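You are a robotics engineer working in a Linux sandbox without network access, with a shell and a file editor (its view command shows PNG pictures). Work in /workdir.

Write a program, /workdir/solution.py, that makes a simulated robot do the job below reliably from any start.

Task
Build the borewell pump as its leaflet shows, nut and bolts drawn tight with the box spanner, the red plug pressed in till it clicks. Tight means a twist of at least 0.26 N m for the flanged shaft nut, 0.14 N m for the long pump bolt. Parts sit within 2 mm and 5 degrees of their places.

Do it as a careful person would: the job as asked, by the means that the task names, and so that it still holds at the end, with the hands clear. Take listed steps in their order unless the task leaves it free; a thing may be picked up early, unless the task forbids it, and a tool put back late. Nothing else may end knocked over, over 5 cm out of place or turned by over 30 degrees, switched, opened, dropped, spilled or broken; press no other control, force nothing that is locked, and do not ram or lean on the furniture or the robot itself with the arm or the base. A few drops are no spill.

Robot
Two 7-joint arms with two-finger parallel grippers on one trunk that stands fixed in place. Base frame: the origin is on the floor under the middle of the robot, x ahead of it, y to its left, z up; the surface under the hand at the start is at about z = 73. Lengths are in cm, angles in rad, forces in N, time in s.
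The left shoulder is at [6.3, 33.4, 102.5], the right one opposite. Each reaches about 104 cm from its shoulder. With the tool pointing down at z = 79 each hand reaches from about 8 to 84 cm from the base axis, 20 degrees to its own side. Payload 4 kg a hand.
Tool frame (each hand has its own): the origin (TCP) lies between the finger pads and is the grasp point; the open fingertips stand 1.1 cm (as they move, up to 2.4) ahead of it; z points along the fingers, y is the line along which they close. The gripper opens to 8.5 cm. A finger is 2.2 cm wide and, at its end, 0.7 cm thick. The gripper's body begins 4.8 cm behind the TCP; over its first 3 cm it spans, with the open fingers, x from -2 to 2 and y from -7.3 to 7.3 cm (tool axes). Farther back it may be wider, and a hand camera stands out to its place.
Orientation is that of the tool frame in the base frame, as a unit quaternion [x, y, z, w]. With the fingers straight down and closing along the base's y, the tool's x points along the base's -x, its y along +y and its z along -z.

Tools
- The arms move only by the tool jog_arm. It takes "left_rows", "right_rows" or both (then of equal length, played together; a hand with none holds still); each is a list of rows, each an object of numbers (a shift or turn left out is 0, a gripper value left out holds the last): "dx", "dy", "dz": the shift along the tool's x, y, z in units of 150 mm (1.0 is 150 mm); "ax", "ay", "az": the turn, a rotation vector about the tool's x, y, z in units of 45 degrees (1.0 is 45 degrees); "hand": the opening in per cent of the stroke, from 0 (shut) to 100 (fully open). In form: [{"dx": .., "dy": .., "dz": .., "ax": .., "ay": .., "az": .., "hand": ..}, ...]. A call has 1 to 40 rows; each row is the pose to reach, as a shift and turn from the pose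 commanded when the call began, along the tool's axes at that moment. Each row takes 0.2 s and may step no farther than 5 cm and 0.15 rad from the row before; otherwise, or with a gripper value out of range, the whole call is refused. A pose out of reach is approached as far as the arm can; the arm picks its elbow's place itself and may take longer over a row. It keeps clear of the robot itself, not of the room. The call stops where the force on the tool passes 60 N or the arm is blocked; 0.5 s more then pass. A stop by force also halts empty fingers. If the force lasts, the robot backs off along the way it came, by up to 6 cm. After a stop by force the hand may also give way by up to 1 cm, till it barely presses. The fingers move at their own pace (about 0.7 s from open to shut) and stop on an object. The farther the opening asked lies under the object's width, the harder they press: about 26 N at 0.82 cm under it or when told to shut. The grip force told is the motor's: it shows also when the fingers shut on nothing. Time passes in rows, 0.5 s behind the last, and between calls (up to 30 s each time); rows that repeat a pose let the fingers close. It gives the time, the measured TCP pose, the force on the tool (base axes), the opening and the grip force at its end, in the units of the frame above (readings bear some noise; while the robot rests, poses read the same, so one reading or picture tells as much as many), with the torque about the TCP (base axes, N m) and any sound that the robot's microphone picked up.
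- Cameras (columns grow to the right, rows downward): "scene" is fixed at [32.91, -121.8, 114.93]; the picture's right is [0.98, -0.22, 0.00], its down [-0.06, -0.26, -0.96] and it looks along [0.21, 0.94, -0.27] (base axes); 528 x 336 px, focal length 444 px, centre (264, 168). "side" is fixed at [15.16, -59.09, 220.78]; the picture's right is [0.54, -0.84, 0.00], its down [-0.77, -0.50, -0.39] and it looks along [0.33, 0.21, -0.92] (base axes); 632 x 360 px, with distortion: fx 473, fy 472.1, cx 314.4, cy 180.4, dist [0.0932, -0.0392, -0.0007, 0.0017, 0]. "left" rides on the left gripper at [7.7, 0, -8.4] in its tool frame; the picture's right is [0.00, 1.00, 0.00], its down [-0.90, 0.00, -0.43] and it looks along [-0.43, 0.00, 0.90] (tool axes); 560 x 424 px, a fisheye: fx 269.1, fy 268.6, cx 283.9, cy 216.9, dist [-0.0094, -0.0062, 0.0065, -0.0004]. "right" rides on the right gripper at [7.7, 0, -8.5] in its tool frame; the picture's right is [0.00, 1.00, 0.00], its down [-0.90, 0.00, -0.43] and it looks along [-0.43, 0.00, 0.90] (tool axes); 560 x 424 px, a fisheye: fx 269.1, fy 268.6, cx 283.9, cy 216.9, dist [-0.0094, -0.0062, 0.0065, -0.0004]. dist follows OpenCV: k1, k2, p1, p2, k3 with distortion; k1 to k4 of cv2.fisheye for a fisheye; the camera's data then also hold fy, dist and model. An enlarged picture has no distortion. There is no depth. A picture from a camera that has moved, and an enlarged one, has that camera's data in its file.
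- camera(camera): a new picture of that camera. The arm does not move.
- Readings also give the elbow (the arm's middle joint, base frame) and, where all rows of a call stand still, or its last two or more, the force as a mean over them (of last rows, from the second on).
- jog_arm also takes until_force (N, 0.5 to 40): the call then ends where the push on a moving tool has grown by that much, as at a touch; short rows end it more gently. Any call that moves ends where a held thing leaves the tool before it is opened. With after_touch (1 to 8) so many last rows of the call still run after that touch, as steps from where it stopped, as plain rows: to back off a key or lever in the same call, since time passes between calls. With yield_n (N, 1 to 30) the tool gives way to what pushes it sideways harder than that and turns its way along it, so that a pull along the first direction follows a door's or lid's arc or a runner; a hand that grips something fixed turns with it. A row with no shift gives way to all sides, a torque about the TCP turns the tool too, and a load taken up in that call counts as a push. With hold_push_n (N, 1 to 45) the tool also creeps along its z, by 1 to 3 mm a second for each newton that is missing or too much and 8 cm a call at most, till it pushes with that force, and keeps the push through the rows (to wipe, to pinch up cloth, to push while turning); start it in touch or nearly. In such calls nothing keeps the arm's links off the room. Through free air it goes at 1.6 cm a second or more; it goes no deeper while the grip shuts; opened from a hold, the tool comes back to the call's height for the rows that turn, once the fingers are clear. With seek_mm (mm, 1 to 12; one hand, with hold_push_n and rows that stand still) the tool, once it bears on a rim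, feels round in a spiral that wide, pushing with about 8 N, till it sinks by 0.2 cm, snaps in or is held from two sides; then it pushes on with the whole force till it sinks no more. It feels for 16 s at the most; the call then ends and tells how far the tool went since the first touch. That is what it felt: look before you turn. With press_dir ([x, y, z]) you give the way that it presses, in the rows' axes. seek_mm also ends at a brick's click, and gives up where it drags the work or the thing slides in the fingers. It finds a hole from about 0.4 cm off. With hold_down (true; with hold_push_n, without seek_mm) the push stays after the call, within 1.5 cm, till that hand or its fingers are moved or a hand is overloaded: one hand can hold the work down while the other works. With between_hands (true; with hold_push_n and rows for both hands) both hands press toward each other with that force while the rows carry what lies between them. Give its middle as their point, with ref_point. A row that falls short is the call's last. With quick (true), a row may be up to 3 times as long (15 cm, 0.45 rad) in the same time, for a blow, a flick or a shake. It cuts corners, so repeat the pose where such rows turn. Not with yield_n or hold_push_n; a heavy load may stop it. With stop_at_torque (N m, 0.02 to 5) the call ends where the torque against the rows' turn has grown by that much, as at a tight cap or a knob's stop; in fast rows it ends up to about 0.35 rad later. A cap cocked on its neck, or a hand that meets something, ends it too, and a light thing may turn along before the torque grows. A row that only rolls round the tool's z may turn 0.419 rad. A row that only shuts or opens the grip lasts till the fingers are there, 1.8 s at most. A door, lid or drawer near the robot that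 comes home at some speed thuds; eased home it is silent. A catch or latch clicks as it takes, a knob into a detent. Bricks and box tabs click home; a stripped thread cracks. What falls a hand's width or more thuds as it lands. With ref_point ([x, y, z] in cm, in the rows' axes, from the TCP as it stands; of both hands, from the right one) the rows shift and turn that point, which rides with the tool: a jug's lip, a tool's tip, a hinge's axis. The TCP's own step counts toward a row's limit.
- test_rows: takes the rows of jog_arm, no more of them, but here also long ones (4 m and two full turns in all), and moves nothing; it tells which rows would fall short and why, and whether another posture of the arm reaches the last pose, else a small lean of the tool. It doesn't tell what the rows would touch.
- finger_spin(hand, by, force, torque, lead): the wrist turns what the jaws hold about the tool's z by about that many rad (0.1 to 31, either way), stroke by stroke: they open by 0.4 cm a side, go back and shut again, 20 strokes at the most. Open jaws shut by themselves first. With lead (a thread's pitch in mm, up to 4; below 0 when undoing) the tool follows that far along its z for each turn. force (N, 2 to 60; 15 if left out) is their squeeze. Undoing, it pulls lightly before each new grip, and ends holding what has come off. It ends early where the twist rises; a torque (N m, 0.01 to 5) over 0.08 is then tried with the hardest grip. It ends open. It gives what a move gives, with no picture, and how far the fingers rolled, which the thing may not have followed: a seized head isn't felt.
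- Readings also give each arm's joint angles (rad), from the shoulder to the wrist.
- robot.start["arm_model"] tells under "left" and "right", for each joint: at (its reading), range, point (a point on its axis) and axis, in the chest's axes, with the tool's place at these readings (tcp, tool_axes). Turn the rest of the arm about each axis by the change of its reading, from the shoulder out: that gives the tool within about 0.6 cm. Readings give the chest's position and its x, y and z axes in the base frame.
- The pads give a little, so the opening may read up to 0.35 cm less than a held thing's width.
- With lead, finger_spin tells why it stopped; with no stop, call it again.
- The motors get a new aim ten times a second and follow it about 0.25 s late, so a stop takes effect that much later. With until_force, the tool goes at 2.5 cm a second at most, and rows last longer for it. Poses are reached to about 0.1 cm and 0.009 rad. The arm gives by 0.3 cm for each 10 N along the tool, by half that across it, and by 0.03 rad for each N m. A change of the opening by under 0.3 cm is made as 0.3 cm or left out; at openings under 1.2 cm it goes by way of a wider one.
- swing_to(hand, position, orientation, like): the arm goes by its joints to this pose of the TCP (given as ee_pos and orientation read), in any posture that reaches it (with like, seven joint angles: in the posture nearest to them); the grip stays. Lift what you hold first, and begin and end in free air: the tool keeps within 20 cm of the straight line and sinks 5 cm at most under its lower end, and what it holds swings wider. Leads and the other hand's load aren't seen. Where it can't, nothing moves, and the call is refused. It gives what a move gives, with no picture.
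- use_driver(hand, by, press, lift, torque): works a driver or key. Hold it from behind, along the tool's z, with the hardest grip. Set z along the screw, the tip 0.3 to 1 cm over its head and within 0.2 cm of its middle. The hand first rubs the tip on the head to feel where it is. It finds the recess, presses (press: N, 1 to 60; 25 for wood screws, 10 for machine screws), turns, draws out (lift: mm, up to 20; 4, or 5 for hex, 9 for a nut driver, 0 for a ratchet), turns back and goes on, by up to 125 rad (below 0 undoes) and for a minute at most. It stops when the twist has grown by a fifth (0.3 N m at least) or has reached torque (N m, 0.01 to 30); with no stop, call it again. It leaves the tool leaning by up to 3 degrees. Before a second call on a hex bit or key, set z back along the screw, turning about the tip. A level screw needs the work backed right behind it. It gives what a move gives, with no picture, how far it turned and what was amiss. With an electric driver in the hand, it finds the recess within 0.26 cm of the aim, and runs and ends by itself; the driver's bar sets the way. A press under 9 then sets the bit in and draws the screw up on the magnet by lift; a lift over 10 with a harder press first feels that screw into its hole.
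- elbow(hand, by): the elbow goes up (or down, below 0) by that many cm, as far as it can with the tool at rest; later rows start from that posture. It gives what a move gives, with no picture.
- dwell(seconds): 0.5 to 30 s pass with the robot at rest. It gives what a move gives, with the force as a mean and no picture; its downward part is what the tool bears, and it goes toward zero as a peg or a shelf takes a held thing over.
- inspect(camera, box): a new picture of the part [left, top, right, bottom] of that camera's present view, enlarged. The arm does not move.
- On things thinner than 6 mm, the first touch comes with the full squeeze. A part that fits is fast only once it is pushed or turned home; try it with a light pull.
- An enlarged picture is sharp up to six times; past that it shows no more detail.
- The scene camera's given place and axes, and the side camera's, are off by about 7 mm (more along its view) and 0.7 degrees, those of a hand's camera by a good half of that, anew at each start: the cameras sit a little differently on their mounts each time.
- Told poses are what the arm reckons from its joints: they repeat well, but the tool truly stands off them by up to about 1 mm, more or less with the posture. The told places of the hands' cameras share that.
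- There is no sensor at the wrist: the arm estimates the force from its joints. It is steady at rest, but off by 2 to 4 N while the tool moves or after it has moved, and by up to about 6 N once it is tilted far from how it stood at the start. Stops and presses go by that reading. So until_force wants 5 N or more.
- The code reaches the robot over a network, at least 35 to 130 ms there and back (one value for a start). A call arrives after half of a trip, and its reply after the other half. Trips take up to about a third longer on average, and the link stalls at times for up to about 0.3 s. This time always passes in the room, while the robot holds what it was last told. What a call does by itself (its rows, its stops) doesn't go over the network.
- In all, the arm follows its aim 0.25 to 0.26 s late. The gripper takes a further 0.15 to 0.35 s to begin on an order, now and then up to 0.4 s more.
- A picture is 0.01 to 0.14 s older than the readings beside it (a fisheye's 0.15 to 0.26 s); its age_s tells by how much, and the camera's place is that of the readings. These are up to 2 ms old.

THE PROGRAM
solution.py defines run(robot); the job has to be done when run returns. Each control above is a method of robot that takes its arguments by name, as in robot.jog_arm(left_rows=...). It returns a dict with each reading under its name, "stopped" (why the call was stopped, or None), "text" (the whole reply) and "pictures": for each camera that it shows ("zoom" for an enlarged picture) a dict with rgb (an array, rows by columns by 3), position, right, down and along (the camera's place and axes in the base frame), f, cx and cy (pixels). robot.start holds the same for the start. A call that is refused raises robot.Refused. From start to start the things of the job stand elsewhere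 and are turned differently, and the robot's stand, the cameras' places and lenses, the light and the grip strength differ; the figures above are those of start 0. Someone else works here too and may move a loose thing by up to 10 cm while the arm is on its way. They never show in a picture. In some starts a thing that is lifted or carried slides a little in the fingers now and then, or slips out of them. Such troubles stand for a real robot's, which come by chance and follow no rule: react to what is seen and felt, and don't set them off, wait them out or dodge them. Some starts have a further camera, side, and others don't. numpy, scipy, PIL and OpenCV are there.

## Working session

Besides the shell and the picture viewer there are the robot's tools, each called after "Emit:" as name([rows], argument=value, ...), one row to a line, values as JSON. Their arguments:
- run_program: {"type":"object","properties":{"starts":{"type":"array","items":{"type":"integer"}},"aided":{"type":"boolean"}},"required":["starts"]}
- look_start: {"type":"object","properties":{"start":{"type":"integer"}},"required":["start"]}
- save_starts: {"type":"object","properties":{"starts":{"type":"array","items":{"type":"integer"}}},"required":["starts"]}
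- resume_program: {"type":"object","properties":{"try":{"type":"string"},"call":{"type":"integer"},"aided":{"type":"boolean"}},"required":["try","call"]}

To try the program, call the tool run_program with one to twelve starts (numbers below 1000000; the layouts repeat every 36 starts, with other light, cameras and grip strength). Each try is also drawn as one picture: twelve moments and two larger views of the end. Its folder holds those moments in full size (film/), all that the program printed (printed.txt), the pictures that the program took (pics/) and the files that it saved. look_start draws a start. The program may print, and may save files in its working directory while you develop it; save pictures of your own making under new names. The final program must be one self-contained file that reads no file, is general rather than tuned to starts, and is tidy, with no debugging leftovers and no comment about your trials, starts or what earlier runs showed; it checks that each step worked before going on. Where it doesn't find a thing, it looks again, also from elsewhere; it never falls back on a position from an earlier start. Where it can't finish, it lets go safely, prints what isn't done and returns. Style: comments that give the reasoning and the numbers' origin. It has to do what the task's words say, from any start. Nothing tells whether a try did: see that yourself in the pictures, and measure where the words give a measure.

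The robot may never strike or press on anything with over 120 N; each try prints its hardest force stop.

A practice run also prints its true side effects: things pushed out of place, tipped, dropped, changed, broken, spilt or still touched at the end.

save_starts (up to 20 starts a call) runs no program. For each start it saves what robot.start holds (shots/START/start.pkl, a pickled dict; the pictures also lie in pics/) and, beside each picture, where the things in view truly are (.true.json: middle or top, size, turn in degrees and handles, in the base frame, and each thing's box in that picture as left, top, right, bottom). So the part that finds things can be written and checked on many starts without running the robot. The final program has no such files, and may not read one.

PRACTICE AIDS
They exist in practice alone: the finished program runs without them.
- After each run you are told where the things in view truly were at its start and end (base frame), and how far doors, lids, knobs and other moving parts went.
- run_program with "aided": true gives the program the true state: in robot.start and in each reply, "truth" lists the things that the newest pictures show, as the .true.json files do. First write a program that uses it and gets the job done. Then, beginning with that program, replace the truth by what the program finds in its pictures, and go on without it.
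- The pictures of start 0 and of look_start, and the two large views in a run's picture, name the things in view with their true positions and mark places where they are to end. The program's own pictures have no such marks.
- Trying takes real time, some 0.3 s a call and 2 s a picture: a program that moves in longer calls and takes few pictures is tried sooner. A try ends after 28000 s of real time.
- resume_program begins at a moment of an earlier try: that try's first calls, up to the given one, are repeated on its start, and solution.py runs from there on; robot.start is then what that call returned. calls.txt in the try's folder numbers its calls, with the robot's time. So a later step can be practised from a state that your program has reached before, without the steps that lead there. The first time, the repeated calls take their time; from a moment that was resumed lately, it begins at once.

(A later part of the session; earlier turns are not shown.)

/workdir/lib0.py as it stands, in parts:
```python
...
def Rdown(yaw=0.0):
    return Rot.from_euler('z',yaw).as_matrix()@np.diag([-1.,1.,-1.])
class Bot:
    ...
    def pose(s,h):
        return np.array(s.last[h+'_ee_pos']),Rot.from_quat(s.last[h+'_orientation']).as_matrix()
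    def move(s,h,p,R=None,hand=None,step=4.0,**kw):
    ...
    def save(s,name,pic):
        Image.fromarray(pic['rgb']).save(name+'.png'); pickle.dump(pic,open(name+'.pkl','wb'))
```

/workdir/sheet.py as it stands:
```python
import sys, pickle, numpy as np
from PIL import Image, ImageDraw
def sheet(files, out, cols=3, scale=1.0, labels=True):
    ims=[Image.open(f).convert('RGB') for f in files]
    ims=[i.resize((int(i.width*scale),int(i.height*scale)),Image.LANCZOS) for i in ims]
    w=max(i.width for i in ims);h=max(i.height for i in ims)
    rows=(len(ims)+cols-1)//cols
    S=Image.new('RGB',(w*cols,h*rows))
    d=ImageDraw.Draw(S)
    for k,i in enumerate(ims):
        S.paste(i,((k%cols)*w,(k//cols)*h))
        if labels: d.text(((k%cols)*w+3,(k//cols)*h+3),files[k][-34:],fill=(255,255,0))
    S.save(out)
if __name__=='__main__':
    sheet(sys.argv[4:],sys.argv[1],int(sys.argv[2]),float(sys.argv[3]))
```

Emit:
run_program(starts=[3], aided=true)

```text
start 3: the program ran to its end; ended at 3 s after 4 calls; force stops 0; side effects: none; picture: runs/002_start3/film.png
truly, at the start (base frame, cm): fibre thrust washer middle [63.7, -8.8, 74.7], turned -90.0 degrees; black stage impeller middle [39.5, -33.9, 74.0], turned -161.0 degrees; cream diffuser bowl middle [33.8, -52.5, 74.2], turned 55.0 degrees; black stage impeller middle [45.3, 8.7, 74.0], turned -5.0 degrees; cream diffuser bowl middle [62.9, -46.7, 74.2], turned -102.0 degrees; black stage impeller middle [48.0, -25.2, 74.0], turned -23.0 degrees; cream diffuser bowl middle [42.9, -42.7, 74.2], turned -33.0 degrees; black stage impeller middle [53.3, -5.1, 74.0], turned 174.0 degrees; cream diffuser bowl middle [47.1, -65.3, 74.2], turned -49.0 degrees; bronze shaft sleeve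 middle [52.2, -15.2, 73.6], turned -99.0 degrees; grey valve body middle [70.0, -35.0, 74.9], turned -175.0 degrees; blue valve poppet middle [70.8, -24.1, 74.3], turned -152.0 degrees; brass discharge head middle [62.3, -72.6, 75.1], turned -27.0 degrees; flanged shaft nut middle [63.7, -13.5, 74.7], turned -90.0 degrees; long pump bolt middle [71.8, -0.5, 81.7], turned -90.0 degrees; long pump bolt middle [72.2, -4.6, 81.7], turned -90.0 degrees
truly, at the end (base frame, cm): fibre thrust washer middle [63.7, -8.8, 74.7], turned -90.0 degrees; black stage impeller middle [39.5, -33.9, 74.0], turned -161.0 degrees; cream diffuser bowl middle [33.8, -52.5, 74.2], turned 55.0 degrees; black stage impeller middle [45.3, 8.7, 74.0], turned -5.0 degrees; cream diffuser bowl middle [62.9, -46.7, 74.2], turned -102.0 degrees; black stage impeller middle [48.0, -25.2, 74.0], turned -23.0 degrees; cream diffuser bowl middle [42.9, -42.7, 74.2], turned -33.0 degrees; black stage impeller middle [53.3, -5.1, 74.0], turned 174.0 degrees; cream diffuser bowl middle [47.1, -65.3, 74.2], turned -49.0 degrees; bronze shaft sleeve middle [52.2, -15.2, 73.6], turned -99.0 degrees; grey valve body middle [70.0, -35.0, 74.9], turned -175.0 degrees; blue valve poppet middle [70.8, -24.1, 74.3], turned -152.0 degrees; brass discharge head middle [62.3, -72.6, 75.1], turned -27.0 degrees; flanged shaft nut middle [63.7, -13.5, 74.7], turned -90.0 degrees; long pump bolt middle [71.8, -0.5, 81.7], turned -90.0 degrees; long pump bolt middle [72.2, -4.6, 81.7], turned -90.0 degrees
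['Refused', 'start']
[[-0.87758256  0.          0.47942554]
 [ 0.          1.          0.        ]
 [-0.47942554  0.         -0.87758256]]
time_s: 2.5
left_ee_pos: [45.88, -3.31, 116.74]
left_orientation: [-0.001, 1.0, 0.0, 0.0]
left_force: [-0.4, 0.7, 0.4]
left_wrist_torque: [-0.15, -0.09, -0.02]
left_gripper_width: 8.53
left_grip_force: 0.0
left_joint angles: [0.756, 0.62, 0.063, 0.593, -0.038, 1.929, 2.421]
left_elbow: [24.2, 16.61, 136.7]
right_ee_pos: [62.02, -29.98, 97.97]
right_orientation: [0.001, 0.969, 0.0, 0.245]
right_force: [0.4, -1.2, -1.5]
right_wrist_torque: [0.06, -0.25, 0.2]
right_gripper_width: 8.53
right_grip_force: 0.0
right_joint angles: [2.421, -0.586, 2.002, 1.798, 0.99, 0.771, 2.288]
right_elbow: [24.1, -47.0, 137.8]
right joints allow a turn about the tool's z of: [4.014, -0.873]
chest position: [0.01, 0.01, 102.48]
chest axes: [[1.0, 0.0001, 0.0], [-0.0001, 1.0, 0.0], [0.0, 0.0, 1.0]]
dict_keys(['stopped', 'text', 'time_s', 'left_ee_pos', 'left_orientation', 'left_force', 'left_wrist_torque', 'left_gripper_width', 'left_grip_force', 'left_joint angles', 'left_elbow', 'right_ee_pos', 'right_orientation', 'right_force', 'right_wrist_torque', 'right_gripper_width', 'right_grip_force', 'right_joint angles', 'right_elbow', "right joints allow a turn about the tool's z of", 'chest position', 'chest axes', 'truth', 'pictures']) dict_keys([])
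taken
1.11 times; it has an f, cx and cy of its own
{'position': array([ 51.23, -30.01, 101.66]), 'right': array([3.4e-03, 1.0e+00, 6.0e-04]), 'down': array([ 0.5856, -0.0024,  0.8106]), 'along': array([ 0.8106, -0.0024, -0.5856]), 'f': 297.5, 'cx': 288.8, 'cy': 313.0, 'age_s': 0.164, 'rgb': (560, 560, 3)}
2.40 times; it has an f, cx and cy of its own
{'position': array([-12.47, -99.02, 126.91]), 'right': array([ 0.6585, -0.7526,  0.    ]), 'down': array([-0.2917, -0.2552, -0.9218]), 'along': array([ 0.6938,  0.607 , -0.3876]), 'f': 1032.4, 'cx': 117.6, 'cy': 235.2, 'age_s': 0.123, 'rgb': (336, 528, 3)}
```

```bash
cd /workdir; ls -R runs/002_start3; cat runs/002_start3/calls.txt; python3 sheet.py v/a.png 3 1 runs/002_start3/leaf.png runs/002_start3/leafz0.png runs/002_start3/scenez.png
```

```text
runs/002_start3:
calls.txt
film
film.png
leaf.pkl
leaf.png
leafz0.pkl
leafz0.png
pics
printed.txt
scenez.pkl
scenez.png
solution.py

runs/002_start3/film:
00_0s.png
01_0s.png
02_0s.png
03_0s.png
04_0s.png
05_0s.png
06_3s.png
07_3s.png
08_3s.png
09_3s.png
10_3s.png
11_3s.png

runs/002_start3/pics:
000_left.json
000_left.png
000_right.json
000_right.png
000_scene.json
000_scene.png
000_side.json
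000_side.png
002_right.json
002_right.png
003_zoom.json
003_zoom.png
004_zoom.json
004_zoom.png
1 2.5 s jog_arm
2 2.5 s camera
3 2.8 s inspect
4 3.1 s inspect
```

View /workdir/v/a.png

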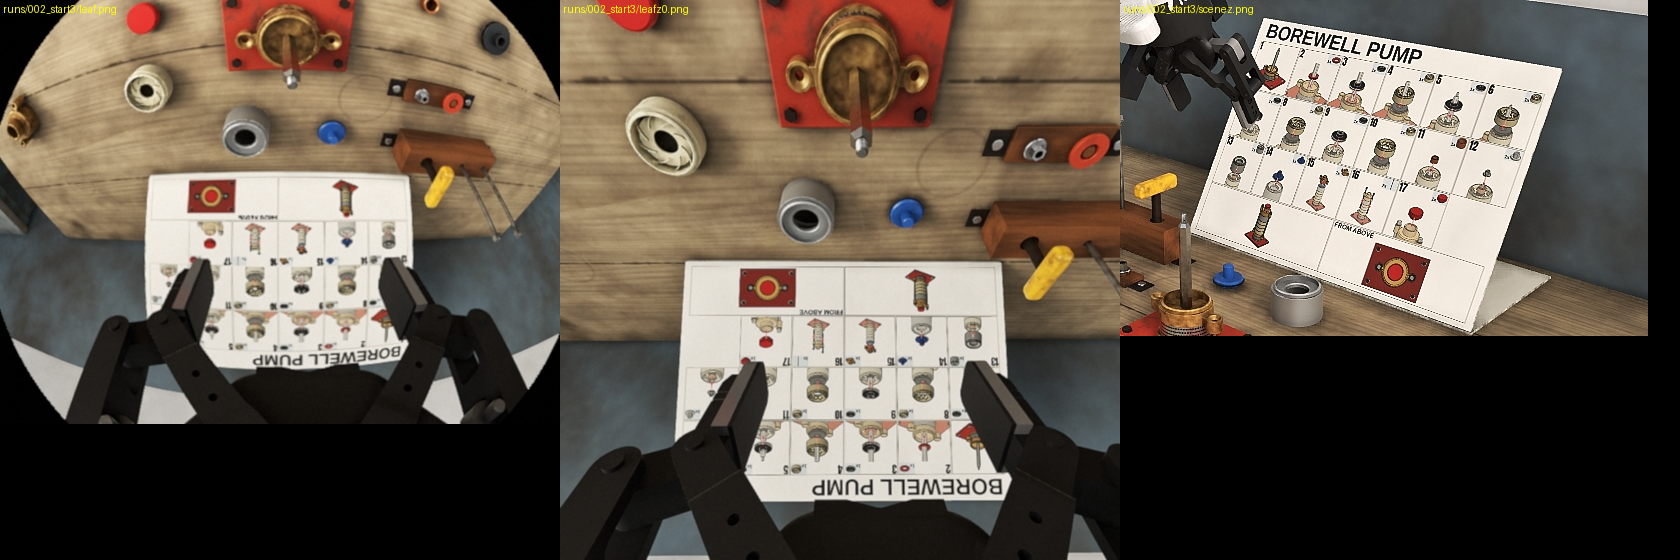

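View /workdir/runs/002_start3/film.png

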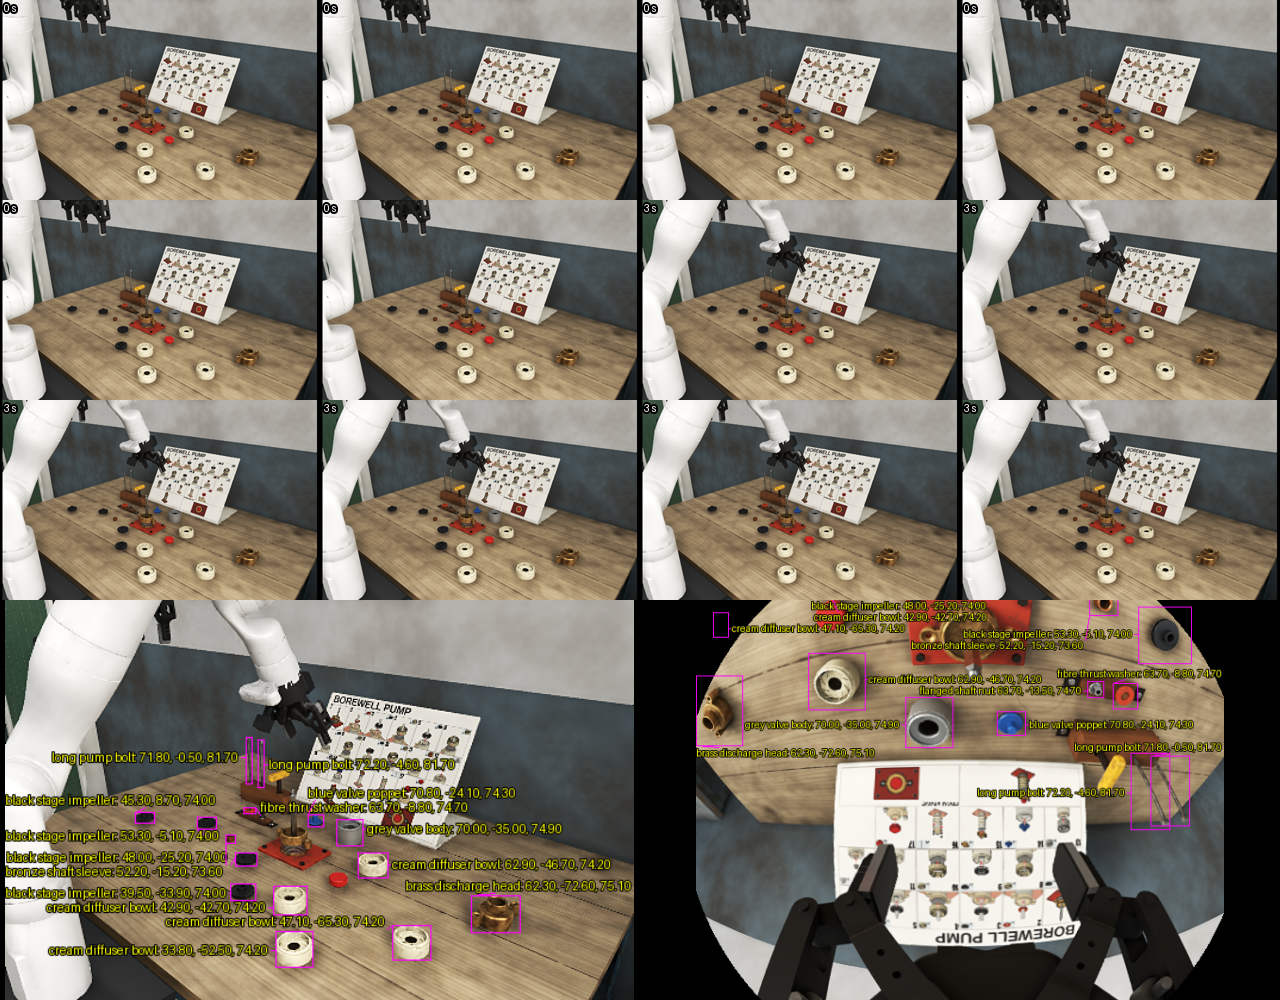

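```bash
cd /workdir; cat >> lib0.py <<'E'
def project(pic,P):
    P=np.atleast_2d(np.array(P,float))-pic['position']
    x,y,z=P@pic['right'],P@pic['down'],P@pic['along']
    if pic.get('model')=='fisheye':
        r=np.hypot(x,y)+1e-12; th=np.arctan2(r,z); k=pic['dist']
        td=th*(1+k[0]*th**2+k[1]*th**4+k[2]*th**6+k[3]*th**8)
        return np.c_[pic['f']*td*x/r+pic['cx'],pic['fy']*td*y/r+pic['cy']]
    return np.c_[pic['f']*x/z+pic['cx'],pic.get('fy',pic['f'])*y/z+pic['cy']]
def zoom_at(b,cam,pic,P,half,name):
    u,v=project(pic,P)[0]
    r=b.r.inspect(camera=cam,box=[int(u-half),int(v-half),int(u+half),int(v+half)])
    z=r['pictures']['zoom']; print(name,r['text'],z['f'],z['cx'],z['cy'],z['rgb'].shape,z['along'])
    b.save(name,z); return z
E
cat > ex1.py <<'E'
def run(robot):
    b=Bot(robot)
    R=Rdown()@Rot.from_euler('y',-1.0).as_matrix()
    r=b.move('right',[66,-30,105],R)
    r=b.move('right',[70,-31,102],R)
    print(r['text'])
    r=robot.camera(camera='right'); pic=r['pictures']['right']
    b.save('leaf',pic)
    k=0
    for v in (40,130,220):
      for u in (140,235,330):
        r=robot.inspect(camera='right',box=[u,v,u+110,v+110]); b.save('lz%d'%k,r['pictures']['zoom']); k+=1
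E
cat lib0.py ex1.py > solution.py
```

```text
(no output)
```

Emit:
run_program(starts=[3])

```text
start 3: the program ran to its end; ended at 7 s after 12 calls; force stops 0; side effects: none; picture: runs/003_start3/film.png
truly, at the start (base frame, cm): fibre thrust washer middle [63.7, -8.8, 74.7], turned -90.0 degrees; black stage impeller middle [39.5, -33.9, 74.0], turned -161.0 degrees; cream diffuser bowl middle [33.8, -52.5, 74.2], turned 55.0 degrees; black stage impeller middle [45.3, 8.7, 74.0], turned -5.0 degrees; cream diffuser bowl middle [62.9, -46.7, 74.2], turned -102.0 degrees; black stage impeller middle [48.0, -25.2, 74.0], turned -23.0 degrees; cream diffuser bowl middle [42.9, -42.7, 74.2], turned -33.0 degrees; black stage impeller middle [53.3, -5.1, 74.0], turned 174.0 degrees; cream diffuser bowl middle [47.1, -65.3, 74.2], turned -49.0 degrees; bronze shaft sleeve middle [52.2, -15.2, 73.6], turned -99.0 degrees; grey valve body middle [70.0, -35.0, 74.9], turned -175.0 degrees; blue valve poppet middle [70.8, -24.1, 74.3], turned -152.0 degrees; brass discharge head middle [62.3, -72.6, 75.1], turned -27.0 degrees; flanged shaft nut middle [63.7, -13.5, 74.7], turned -90.0 degrees; long pump bolt middle [71.8, -0.5, 81.7], turned -90.0 degrees; long pump bolt middle [72.2, -4.6, 81.7], turned -90.0 degrees
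truly, at the end (base frame, cm): fibre thrust washer middle [63.7, -8.8, 74.7], turned -90.0 degrees; black stage impeller middle [39.5, -33.9, 74.0], turned -161.0 degrees; cream diffuser bowl middle [33.8, -52.5, 74.2], turned 55.0 degrees; black stage impeller middle [45.3, 8.7, 74.0], turned -5.0 degrees; cream diffuser bowl middle [62.9, -46.7, 74.2], turned -102.0 degrees; black stage impeller middle [48.0, -25.2, 74.0], turned -23.0 degrees; cream diffuser bowl middle [42.9, -42.7, 74.2], turned -33.0 degrees; black stage impeller middle [53.3, -5.1, 74.0], turned 174.0 degrees; cream diffuser bowl middle [47.1, -65.3, 74.2], turned -49.0 degrees; bronze shaft sleeve middle [52.2, -15.2, 73.6], turned -99.0 degrees; grey valve body middle [70.0, -35.0, 74.9], turned -175.0 degrees; blue valve poppet middle [70.8, -24.1, 74.3], turned -152.0 degrees; brass discharge head middle [62.3, -72.6, 75.1], turned -27.0 degrees; flanged shaft nut middle [63.7, -13.5, 74.7], turned -90.0 degrees; long pump bolt middle [71.8, -0.5, 81.7], turned -90.0 degrees; long pump bolt middle [72.2, -4.6, 81.7], turned -90.0 degrees
time_s: 4.4
left_ee_pos: [45.87, -3.31, 116.76]
left_orientation: [-0.001, 1.0, 0.0, 0.0]
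left_force: [0.3, 0.5, -0.7]
left_wrist_torque: [-0.05, 0.08, 0.03]
left_gripper_width: 8.53
left_grip_force: 0.1
left_joint angles: [0.757, 0.62, 0.063, 0.593, -0.038, 1.929, 2.421]
left_elbow: [24.2, 16.61, 136.7]
right_ee_pos: [70.02, -31.04, 101.93]
right_orientation: [-0.001, 0.877, -0.002, 0.48]
right_force: [-1.0, -0.7, -4.2]
right_wrist_torque: [-0.29, -0.79, 0.21]
right_gripper_width: 8.53
right_grip_force: 0.0
right_joint angles: [2.426, -0.606, 2.098, 2.005, 2.173, 0.565, 1.234]
right_elbow: [24.68, -47.31, 137.39]
right joints allow a turn about the tool's z of: [5.585, -2.793]
chest position: [0.01, 0.01, 102.48]
chest axes: [[1.0, 0.0, 0.0], [0.0, 1.0, 0.0], [0.0, 0.0, 1.0]]
```

```bash
cd /workdir/runs/003_start3; python3 - <<'E'
from PIL import Image
S=Image.new('RGB',(560*3,560*3))
for k in range(9):
    i=Image.open(f'lz{k}.png'); print(i.size)
    S.paste(i,((k%3)*560,(k//3)*560))
S.rotate(180).save('/workdir/v/a.png')
E
```

```text
(560, 560)
(560, 560)
(560, 560)
(560, 560)
(560, 560)
(560, 560)
(560, 560)
(560, 560)
(560, 560)
```

View /workdir/v/a.png

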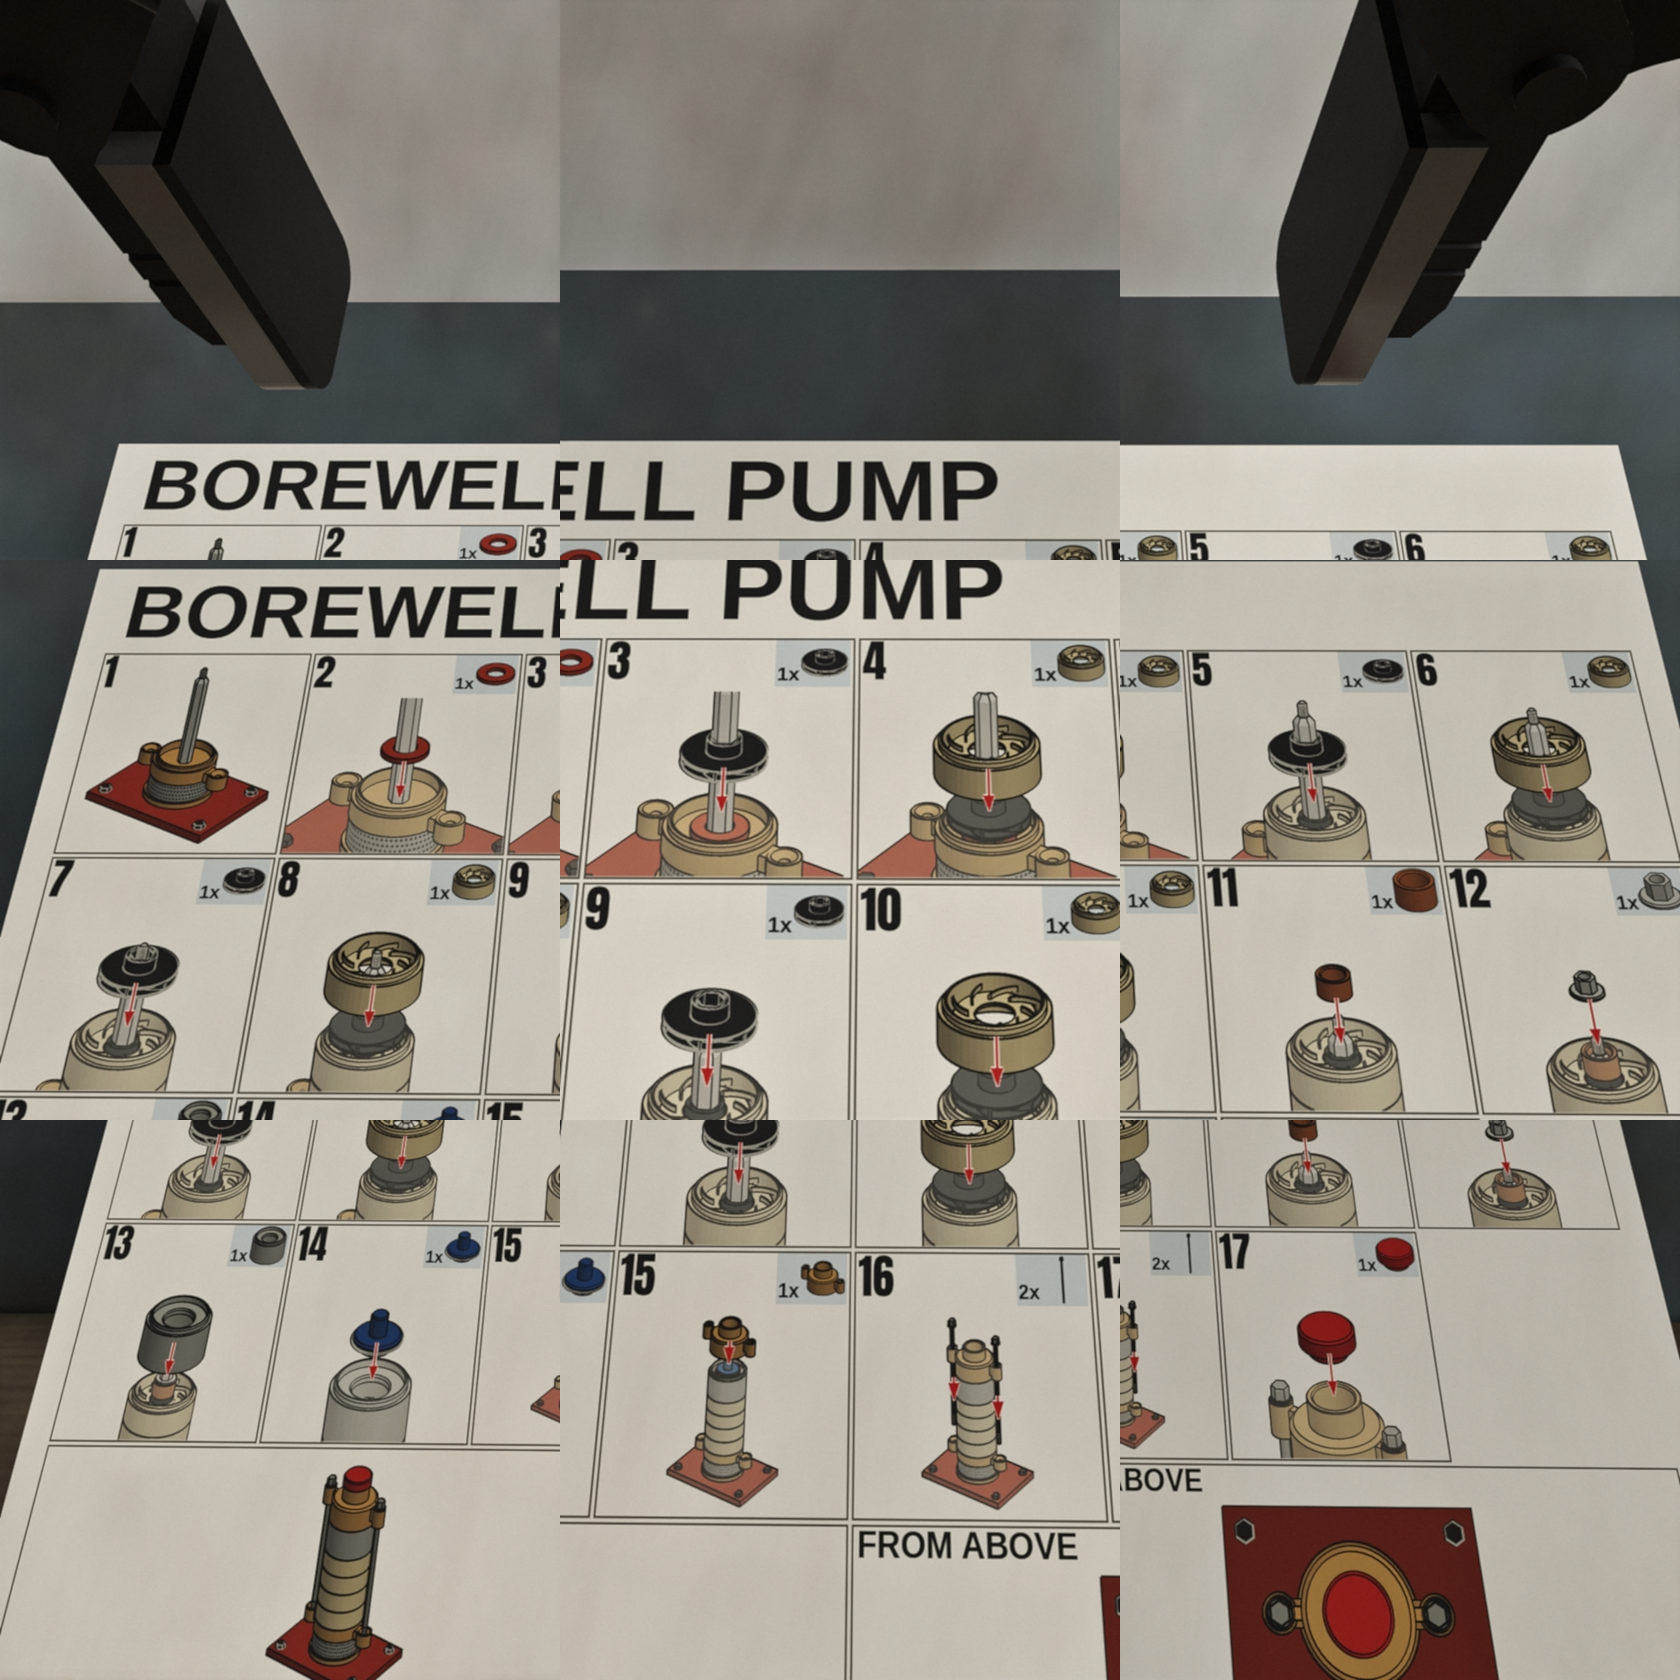

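```bash
cd /workdir; cat >> lib0.py <<'E'
CAM=np.array([7.7,0,-8.5])
def cam_pose(C,R): return np.array(C,float)-R@CAM
def Rtilt(t,yaw=0.0): return Rdown(yaw)@Rot.from_euler('y',-t).as_matrix()
def hop(b,h,p,R,zs=98):
    p0,R0=b.pose(h)
    if p0[2]<zs-0.5: b.move(h,[p0[0],p0[1],zs])
    b.move(h,[p[0],p[1],max(zs,p[2])],R)
    r=b.move(h,p,R)
    e=np.array(r[h+'_ee_pos'])-p
    if np.linalg.norm(e)>0.2 or r['stopped']: print('OFF',p,e,r['stopped'])
def shot(b,h,P,half,name):
    pic=b.r.camera(camera=h)['pictures'][h]
    return zoom_at(b,h,pic,P,half,name)
E
cat > ex1.py <<'E'
def run(robot):
    b=Bot(robot)
    b.move('left',[40,35,115])
    h='right'
    T={'imp':(39.5,-33.9,74),'bowl':(33.8,-52.5,74.2),'head':(62.3,-72.6,75),'plug':(55.5,-46,74),'valve':(70,-35,75),'sleeve':(52.2,-15.2,73.6),'nut':(63.7,-13.5,74.7),'washer':(63.7,-8.8,74.7)}
    for n,P in T.items():
        P=np.array(P)
        R=Rtilt(-0.3)
        C=P+[0,0,19]
        hop(b,h,cam_pose(C,R),R)
        shot(b,h,P,75 if n=='head' else 46,n+'_top')
    R=Rtilt(-0.3); P=np.array([58.3,-30,78])
    hop(b,h,cam_pose([58.3,-30,105],R),R)
    shot(b,h,P,70,'base_top')
    shot(b,h,P,40,'base_top2')
    for n in ('imp','bowl','head','sleeve'):
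        P=np.array(T[n]); R=Rtilt(0.7)
        C=P+[-17,0,7]
        if n=='sleeve': C=P+[-15,0,8]
        hop(b,h,cam_pose(C,R),R)
        shot(b,h,P,75 if n=='head' else 48,n+'_side')
    R=Rtilt(0.7)
    hop(b,h,cam_pose([37,-30,87],R),R)
    shot(b,h,[58.3,-30,77],75,'base_side')
    shot(b,h,[58.3,-30,87],45,'shaft_side')
    hop(b,h,cam_pose([48,-11,83],R),R)
    shot(b,h,[63.7,-11,74.7],70,'tray_side')
    shot(b,h,[72,-11,82],70,'spanner_side')
    hop(b,h,cam_pose([50,-5,92],R),R)
    shot(b,h,[72,-3,88],50,'bolt_side')
    shot(b,h,[72,-6,79],100,'rack_side')
E
cat lib0.py ex1.py > solution.py
```

```text
(no output)
```

Emit:
run_program(starts=[3])

```text
start 3: the program crashed; ended at 50 s after 56 calls; force stops 0; side effects: none; picture: runs/004_start3/film.png
truly, at the start (base frame, cm): fibre thrust washer middle [63.7, -8.8, 74.7], turned -90.0 degrees; black stage impeller middle [39.5, -33.9, 74.0], turned -161.0 degrees; cream diffuser bowl middle [33.8, -52.5, 74.2], turned 55.0 degrees; black stage impeller middle [45.3, 8.7, 74.0], turned -5.0 degrees; cream diffuser bowl middle [62.9, -46.7, 74.2], turned -102.0 degrees; black stage impeller middle [48.0, -25.2, 74.0], turned -23.0 degrees; cream diffuser bowl middle [42.9, -42.7, 74.2], turned -33.0 degrees; black stage impeller middle [53.3, -5.1, 74.0], turned 174.0 degrees; cream diffuser bowl middle [47.1, -65.3, 74.2], turned -49.0 degrees; bronze shaft sleeve middle [52.2, -15.2, 73.6], turned -99.0 degrees; grey valve body middle [70.0, -35.0, 74.9], turned -175.0 degrees; blue valve poppet middle [70.8, -24.1, 74.3], turned -152.0 degrees; brass discharge head middle [62.3, -72.6, 75.1], turned -27.0 degrees; flanged shaft nut middle [63.7, -13.5, 74.7], turned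 -90.0 degrees; long pump bolt middle [71.8, -0.5, 81.7], turned -90.0 degrees; long pump bolt middle [72.2, -4.6, 81.7], turned -90.0 degrees
truly, at the end (base frame, cm): fibre thrust washer middle [63.7, -8.8, 74.7], turned -90.0 degrees; black stage impeller middle [39.5, -33.9, 74.0], turned -161.0 degrees; cream diffuser bowl middle [33.8, -52.5, 74.2], turned 55.0 degrees; black stage impeller middle [45.3, 8.7, 74.0], turned -5.0 degrees; cream diffuser bowl middle [62.9, -46.7, 74.2], turned -102.0 degrees; black stage impeller middle [48.0, -25.2, 74.0], turned -23.0 degrees; cream diffuser bowl middle [42.9, -42.7, 74.2], turned -33.0 degrees; black stage impeller middle [53.3, -5.1, 74.0], turned 174.0 degrees; cream diffuser bowl middle [47.1, -65.3, 74.2], turned -49.0 degrees; bronze shaft sleeve middle [52.2, -15.2, 73.6], turned -99.0 degrees; grey valve body middle [70.0, -35.0, 74.9], turned -175.0 degrees; blue valve poppet middle [70.8, -24.1, 74.3], turned -152.0 degrees; brass discharge head middle [62.3, -72.6, 75.1], turned -27.0 degrees; flanged shaft nut middle [63.7, -13.5, 74.7], turned -90.0 degrees; long pump bolt middle [71.8, -0.5, 81.7], turned -90.0 degrees; long pump bolt middle [72.2, -4.6, 81.7], turned -90.0 degrees
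op 5.81 times; it has an f, cx and cy of its own 1563.2 291.7 524.0 (560, 560, 3) [ 0.1424  0.0047 -0.9898]
OFF [ 67.14416921 -72.6         83.60413425] [-16.43416921  11.69        13.80586575] None
head_top 2.75 times; it has an f, cx and cy of its own 739.4 584.3 -22.5 (560, 560, 3) [ 0.1462 -0.0063 -0.9892]
plug_top 5.80 times; it has an f, cx and cy of its own 1561.1 298.1 530.2 (560, 560, 3) [ 0.1466  0.0067 -0.9892]
OFF [ 74.84416921 -35.          83.60413425] [-9.32416921 -6.6        10.99586575] None
valve_top 5.52 times; it has an f, cx and cy of its own 1484.4 -55.9 42.8 (560, 560, 3) [ 1.577e-01 -2.000e-04 -9.875e-01]
sleeve_top 5.82 times; it has an f, cx and cy of its own 1565.4 291.7 511.8 (560, 560, 3) [ 0.1393  0.0042 -0.9903]
OFF [ 68.54416921 -13.5         83.30413425] [-9.61416921 -1.48       13.66586575] None
nut_top 5.80 times; it has an f, cx and cy of its own 1561.1 217.1 52.3 (560, 560, 3) [ 0.1473  0.009  -0.989 ]
OFF [68.54416921 -8.8        83.30413425] [-9.53416921 -6.15       14.06586575] None
washer_top 5.65 times; it has an f, cx and cy of its own 1519.8 -0.9 64.7 (560, 560, 3) [ 0.1476  0.0094 -0.989 ]
base_top 3.68 times; it has an f, cx and cy of its own 990.5 279.3 435.3 (560, 560, 3) [ 0.1391 -0.0026 -0.9903]
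base_top2 6.73 times; it has an f, cx and cy of its own 1812.3 279.4 545.7 (560, 560, 3) [ 0.1393 -0.0027 -0.9903]
OFF [ 33.86513518 -33.9         79.4593176 ] [ 2.94486482  0.27       18.4906824 ] None
imp_side 3.88 times; it has an f, cx and cy of its own 1044.5 284.4 985.9 (560, 560, 3) [ 0.8654 -0.0012 -0.5011]
OFF [ 28.16513518 -52.5         79.6593176 ] [ 7.81486482 16.79       18.4906824 ] None
Traceback (most recent call last):
  File "solution.py", line 73, in run
    shot(b,h,P,75 if n=='head' else 48,n+'_side')
    ~~~~^^^^^^^^^^^^^^^^^^^^^^^^^^^^^^^^^^^^^^^^^
  File "solution.py", line 52, in shot
    return zoom_at(b,h,pic,P,half,name)
  File "solution.py", line 37, in zoom_at
    r=b.r.inspect(camera=cam,box=[int(u-half),int(v-half),int(u+half),int(v+half)])
Refused: -4 is not a number from 0 to 424
```

```bash
cd /workdir/runs/004_start3; head -5 printed.txt; python3 /workdir/sheet.py /workdir/v/a.png 3 1 imp_top.png bowl_top.png head_top.png plug_top.png valve_top.png sleeve_top.png nut_top.png base_top.png base_top2.png
```

```text
imp_top 5.81 times; it has an f, cx and cy of its own 1563.2 266.8 517.9 (560, 560, 3) [ 0.1446 -0.003  -0.9895]
bowl_top 5.81 times; it has an f, cx and cy of its own 1563.2 291.7 524.0 (560, 560, 3) [ 0.1424  0.0047 -0.9898]
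OFF [ 67.14416921 -72.6         83.60413425] [-16.43416921  11.69        13.80586575] None
head_top 2.75 times; it has an f, cx and cy of its own 739.4 584.3 -22.5 (560, 560, 3) [ 0.1462 -0.0063 -0.9892]
plug_top 5.80 times; it has an f, cx and cy of its own 1561.1 298.1 530.2 (560, 560, 3) [ 0.1466  0.0067 -0.9892]
```

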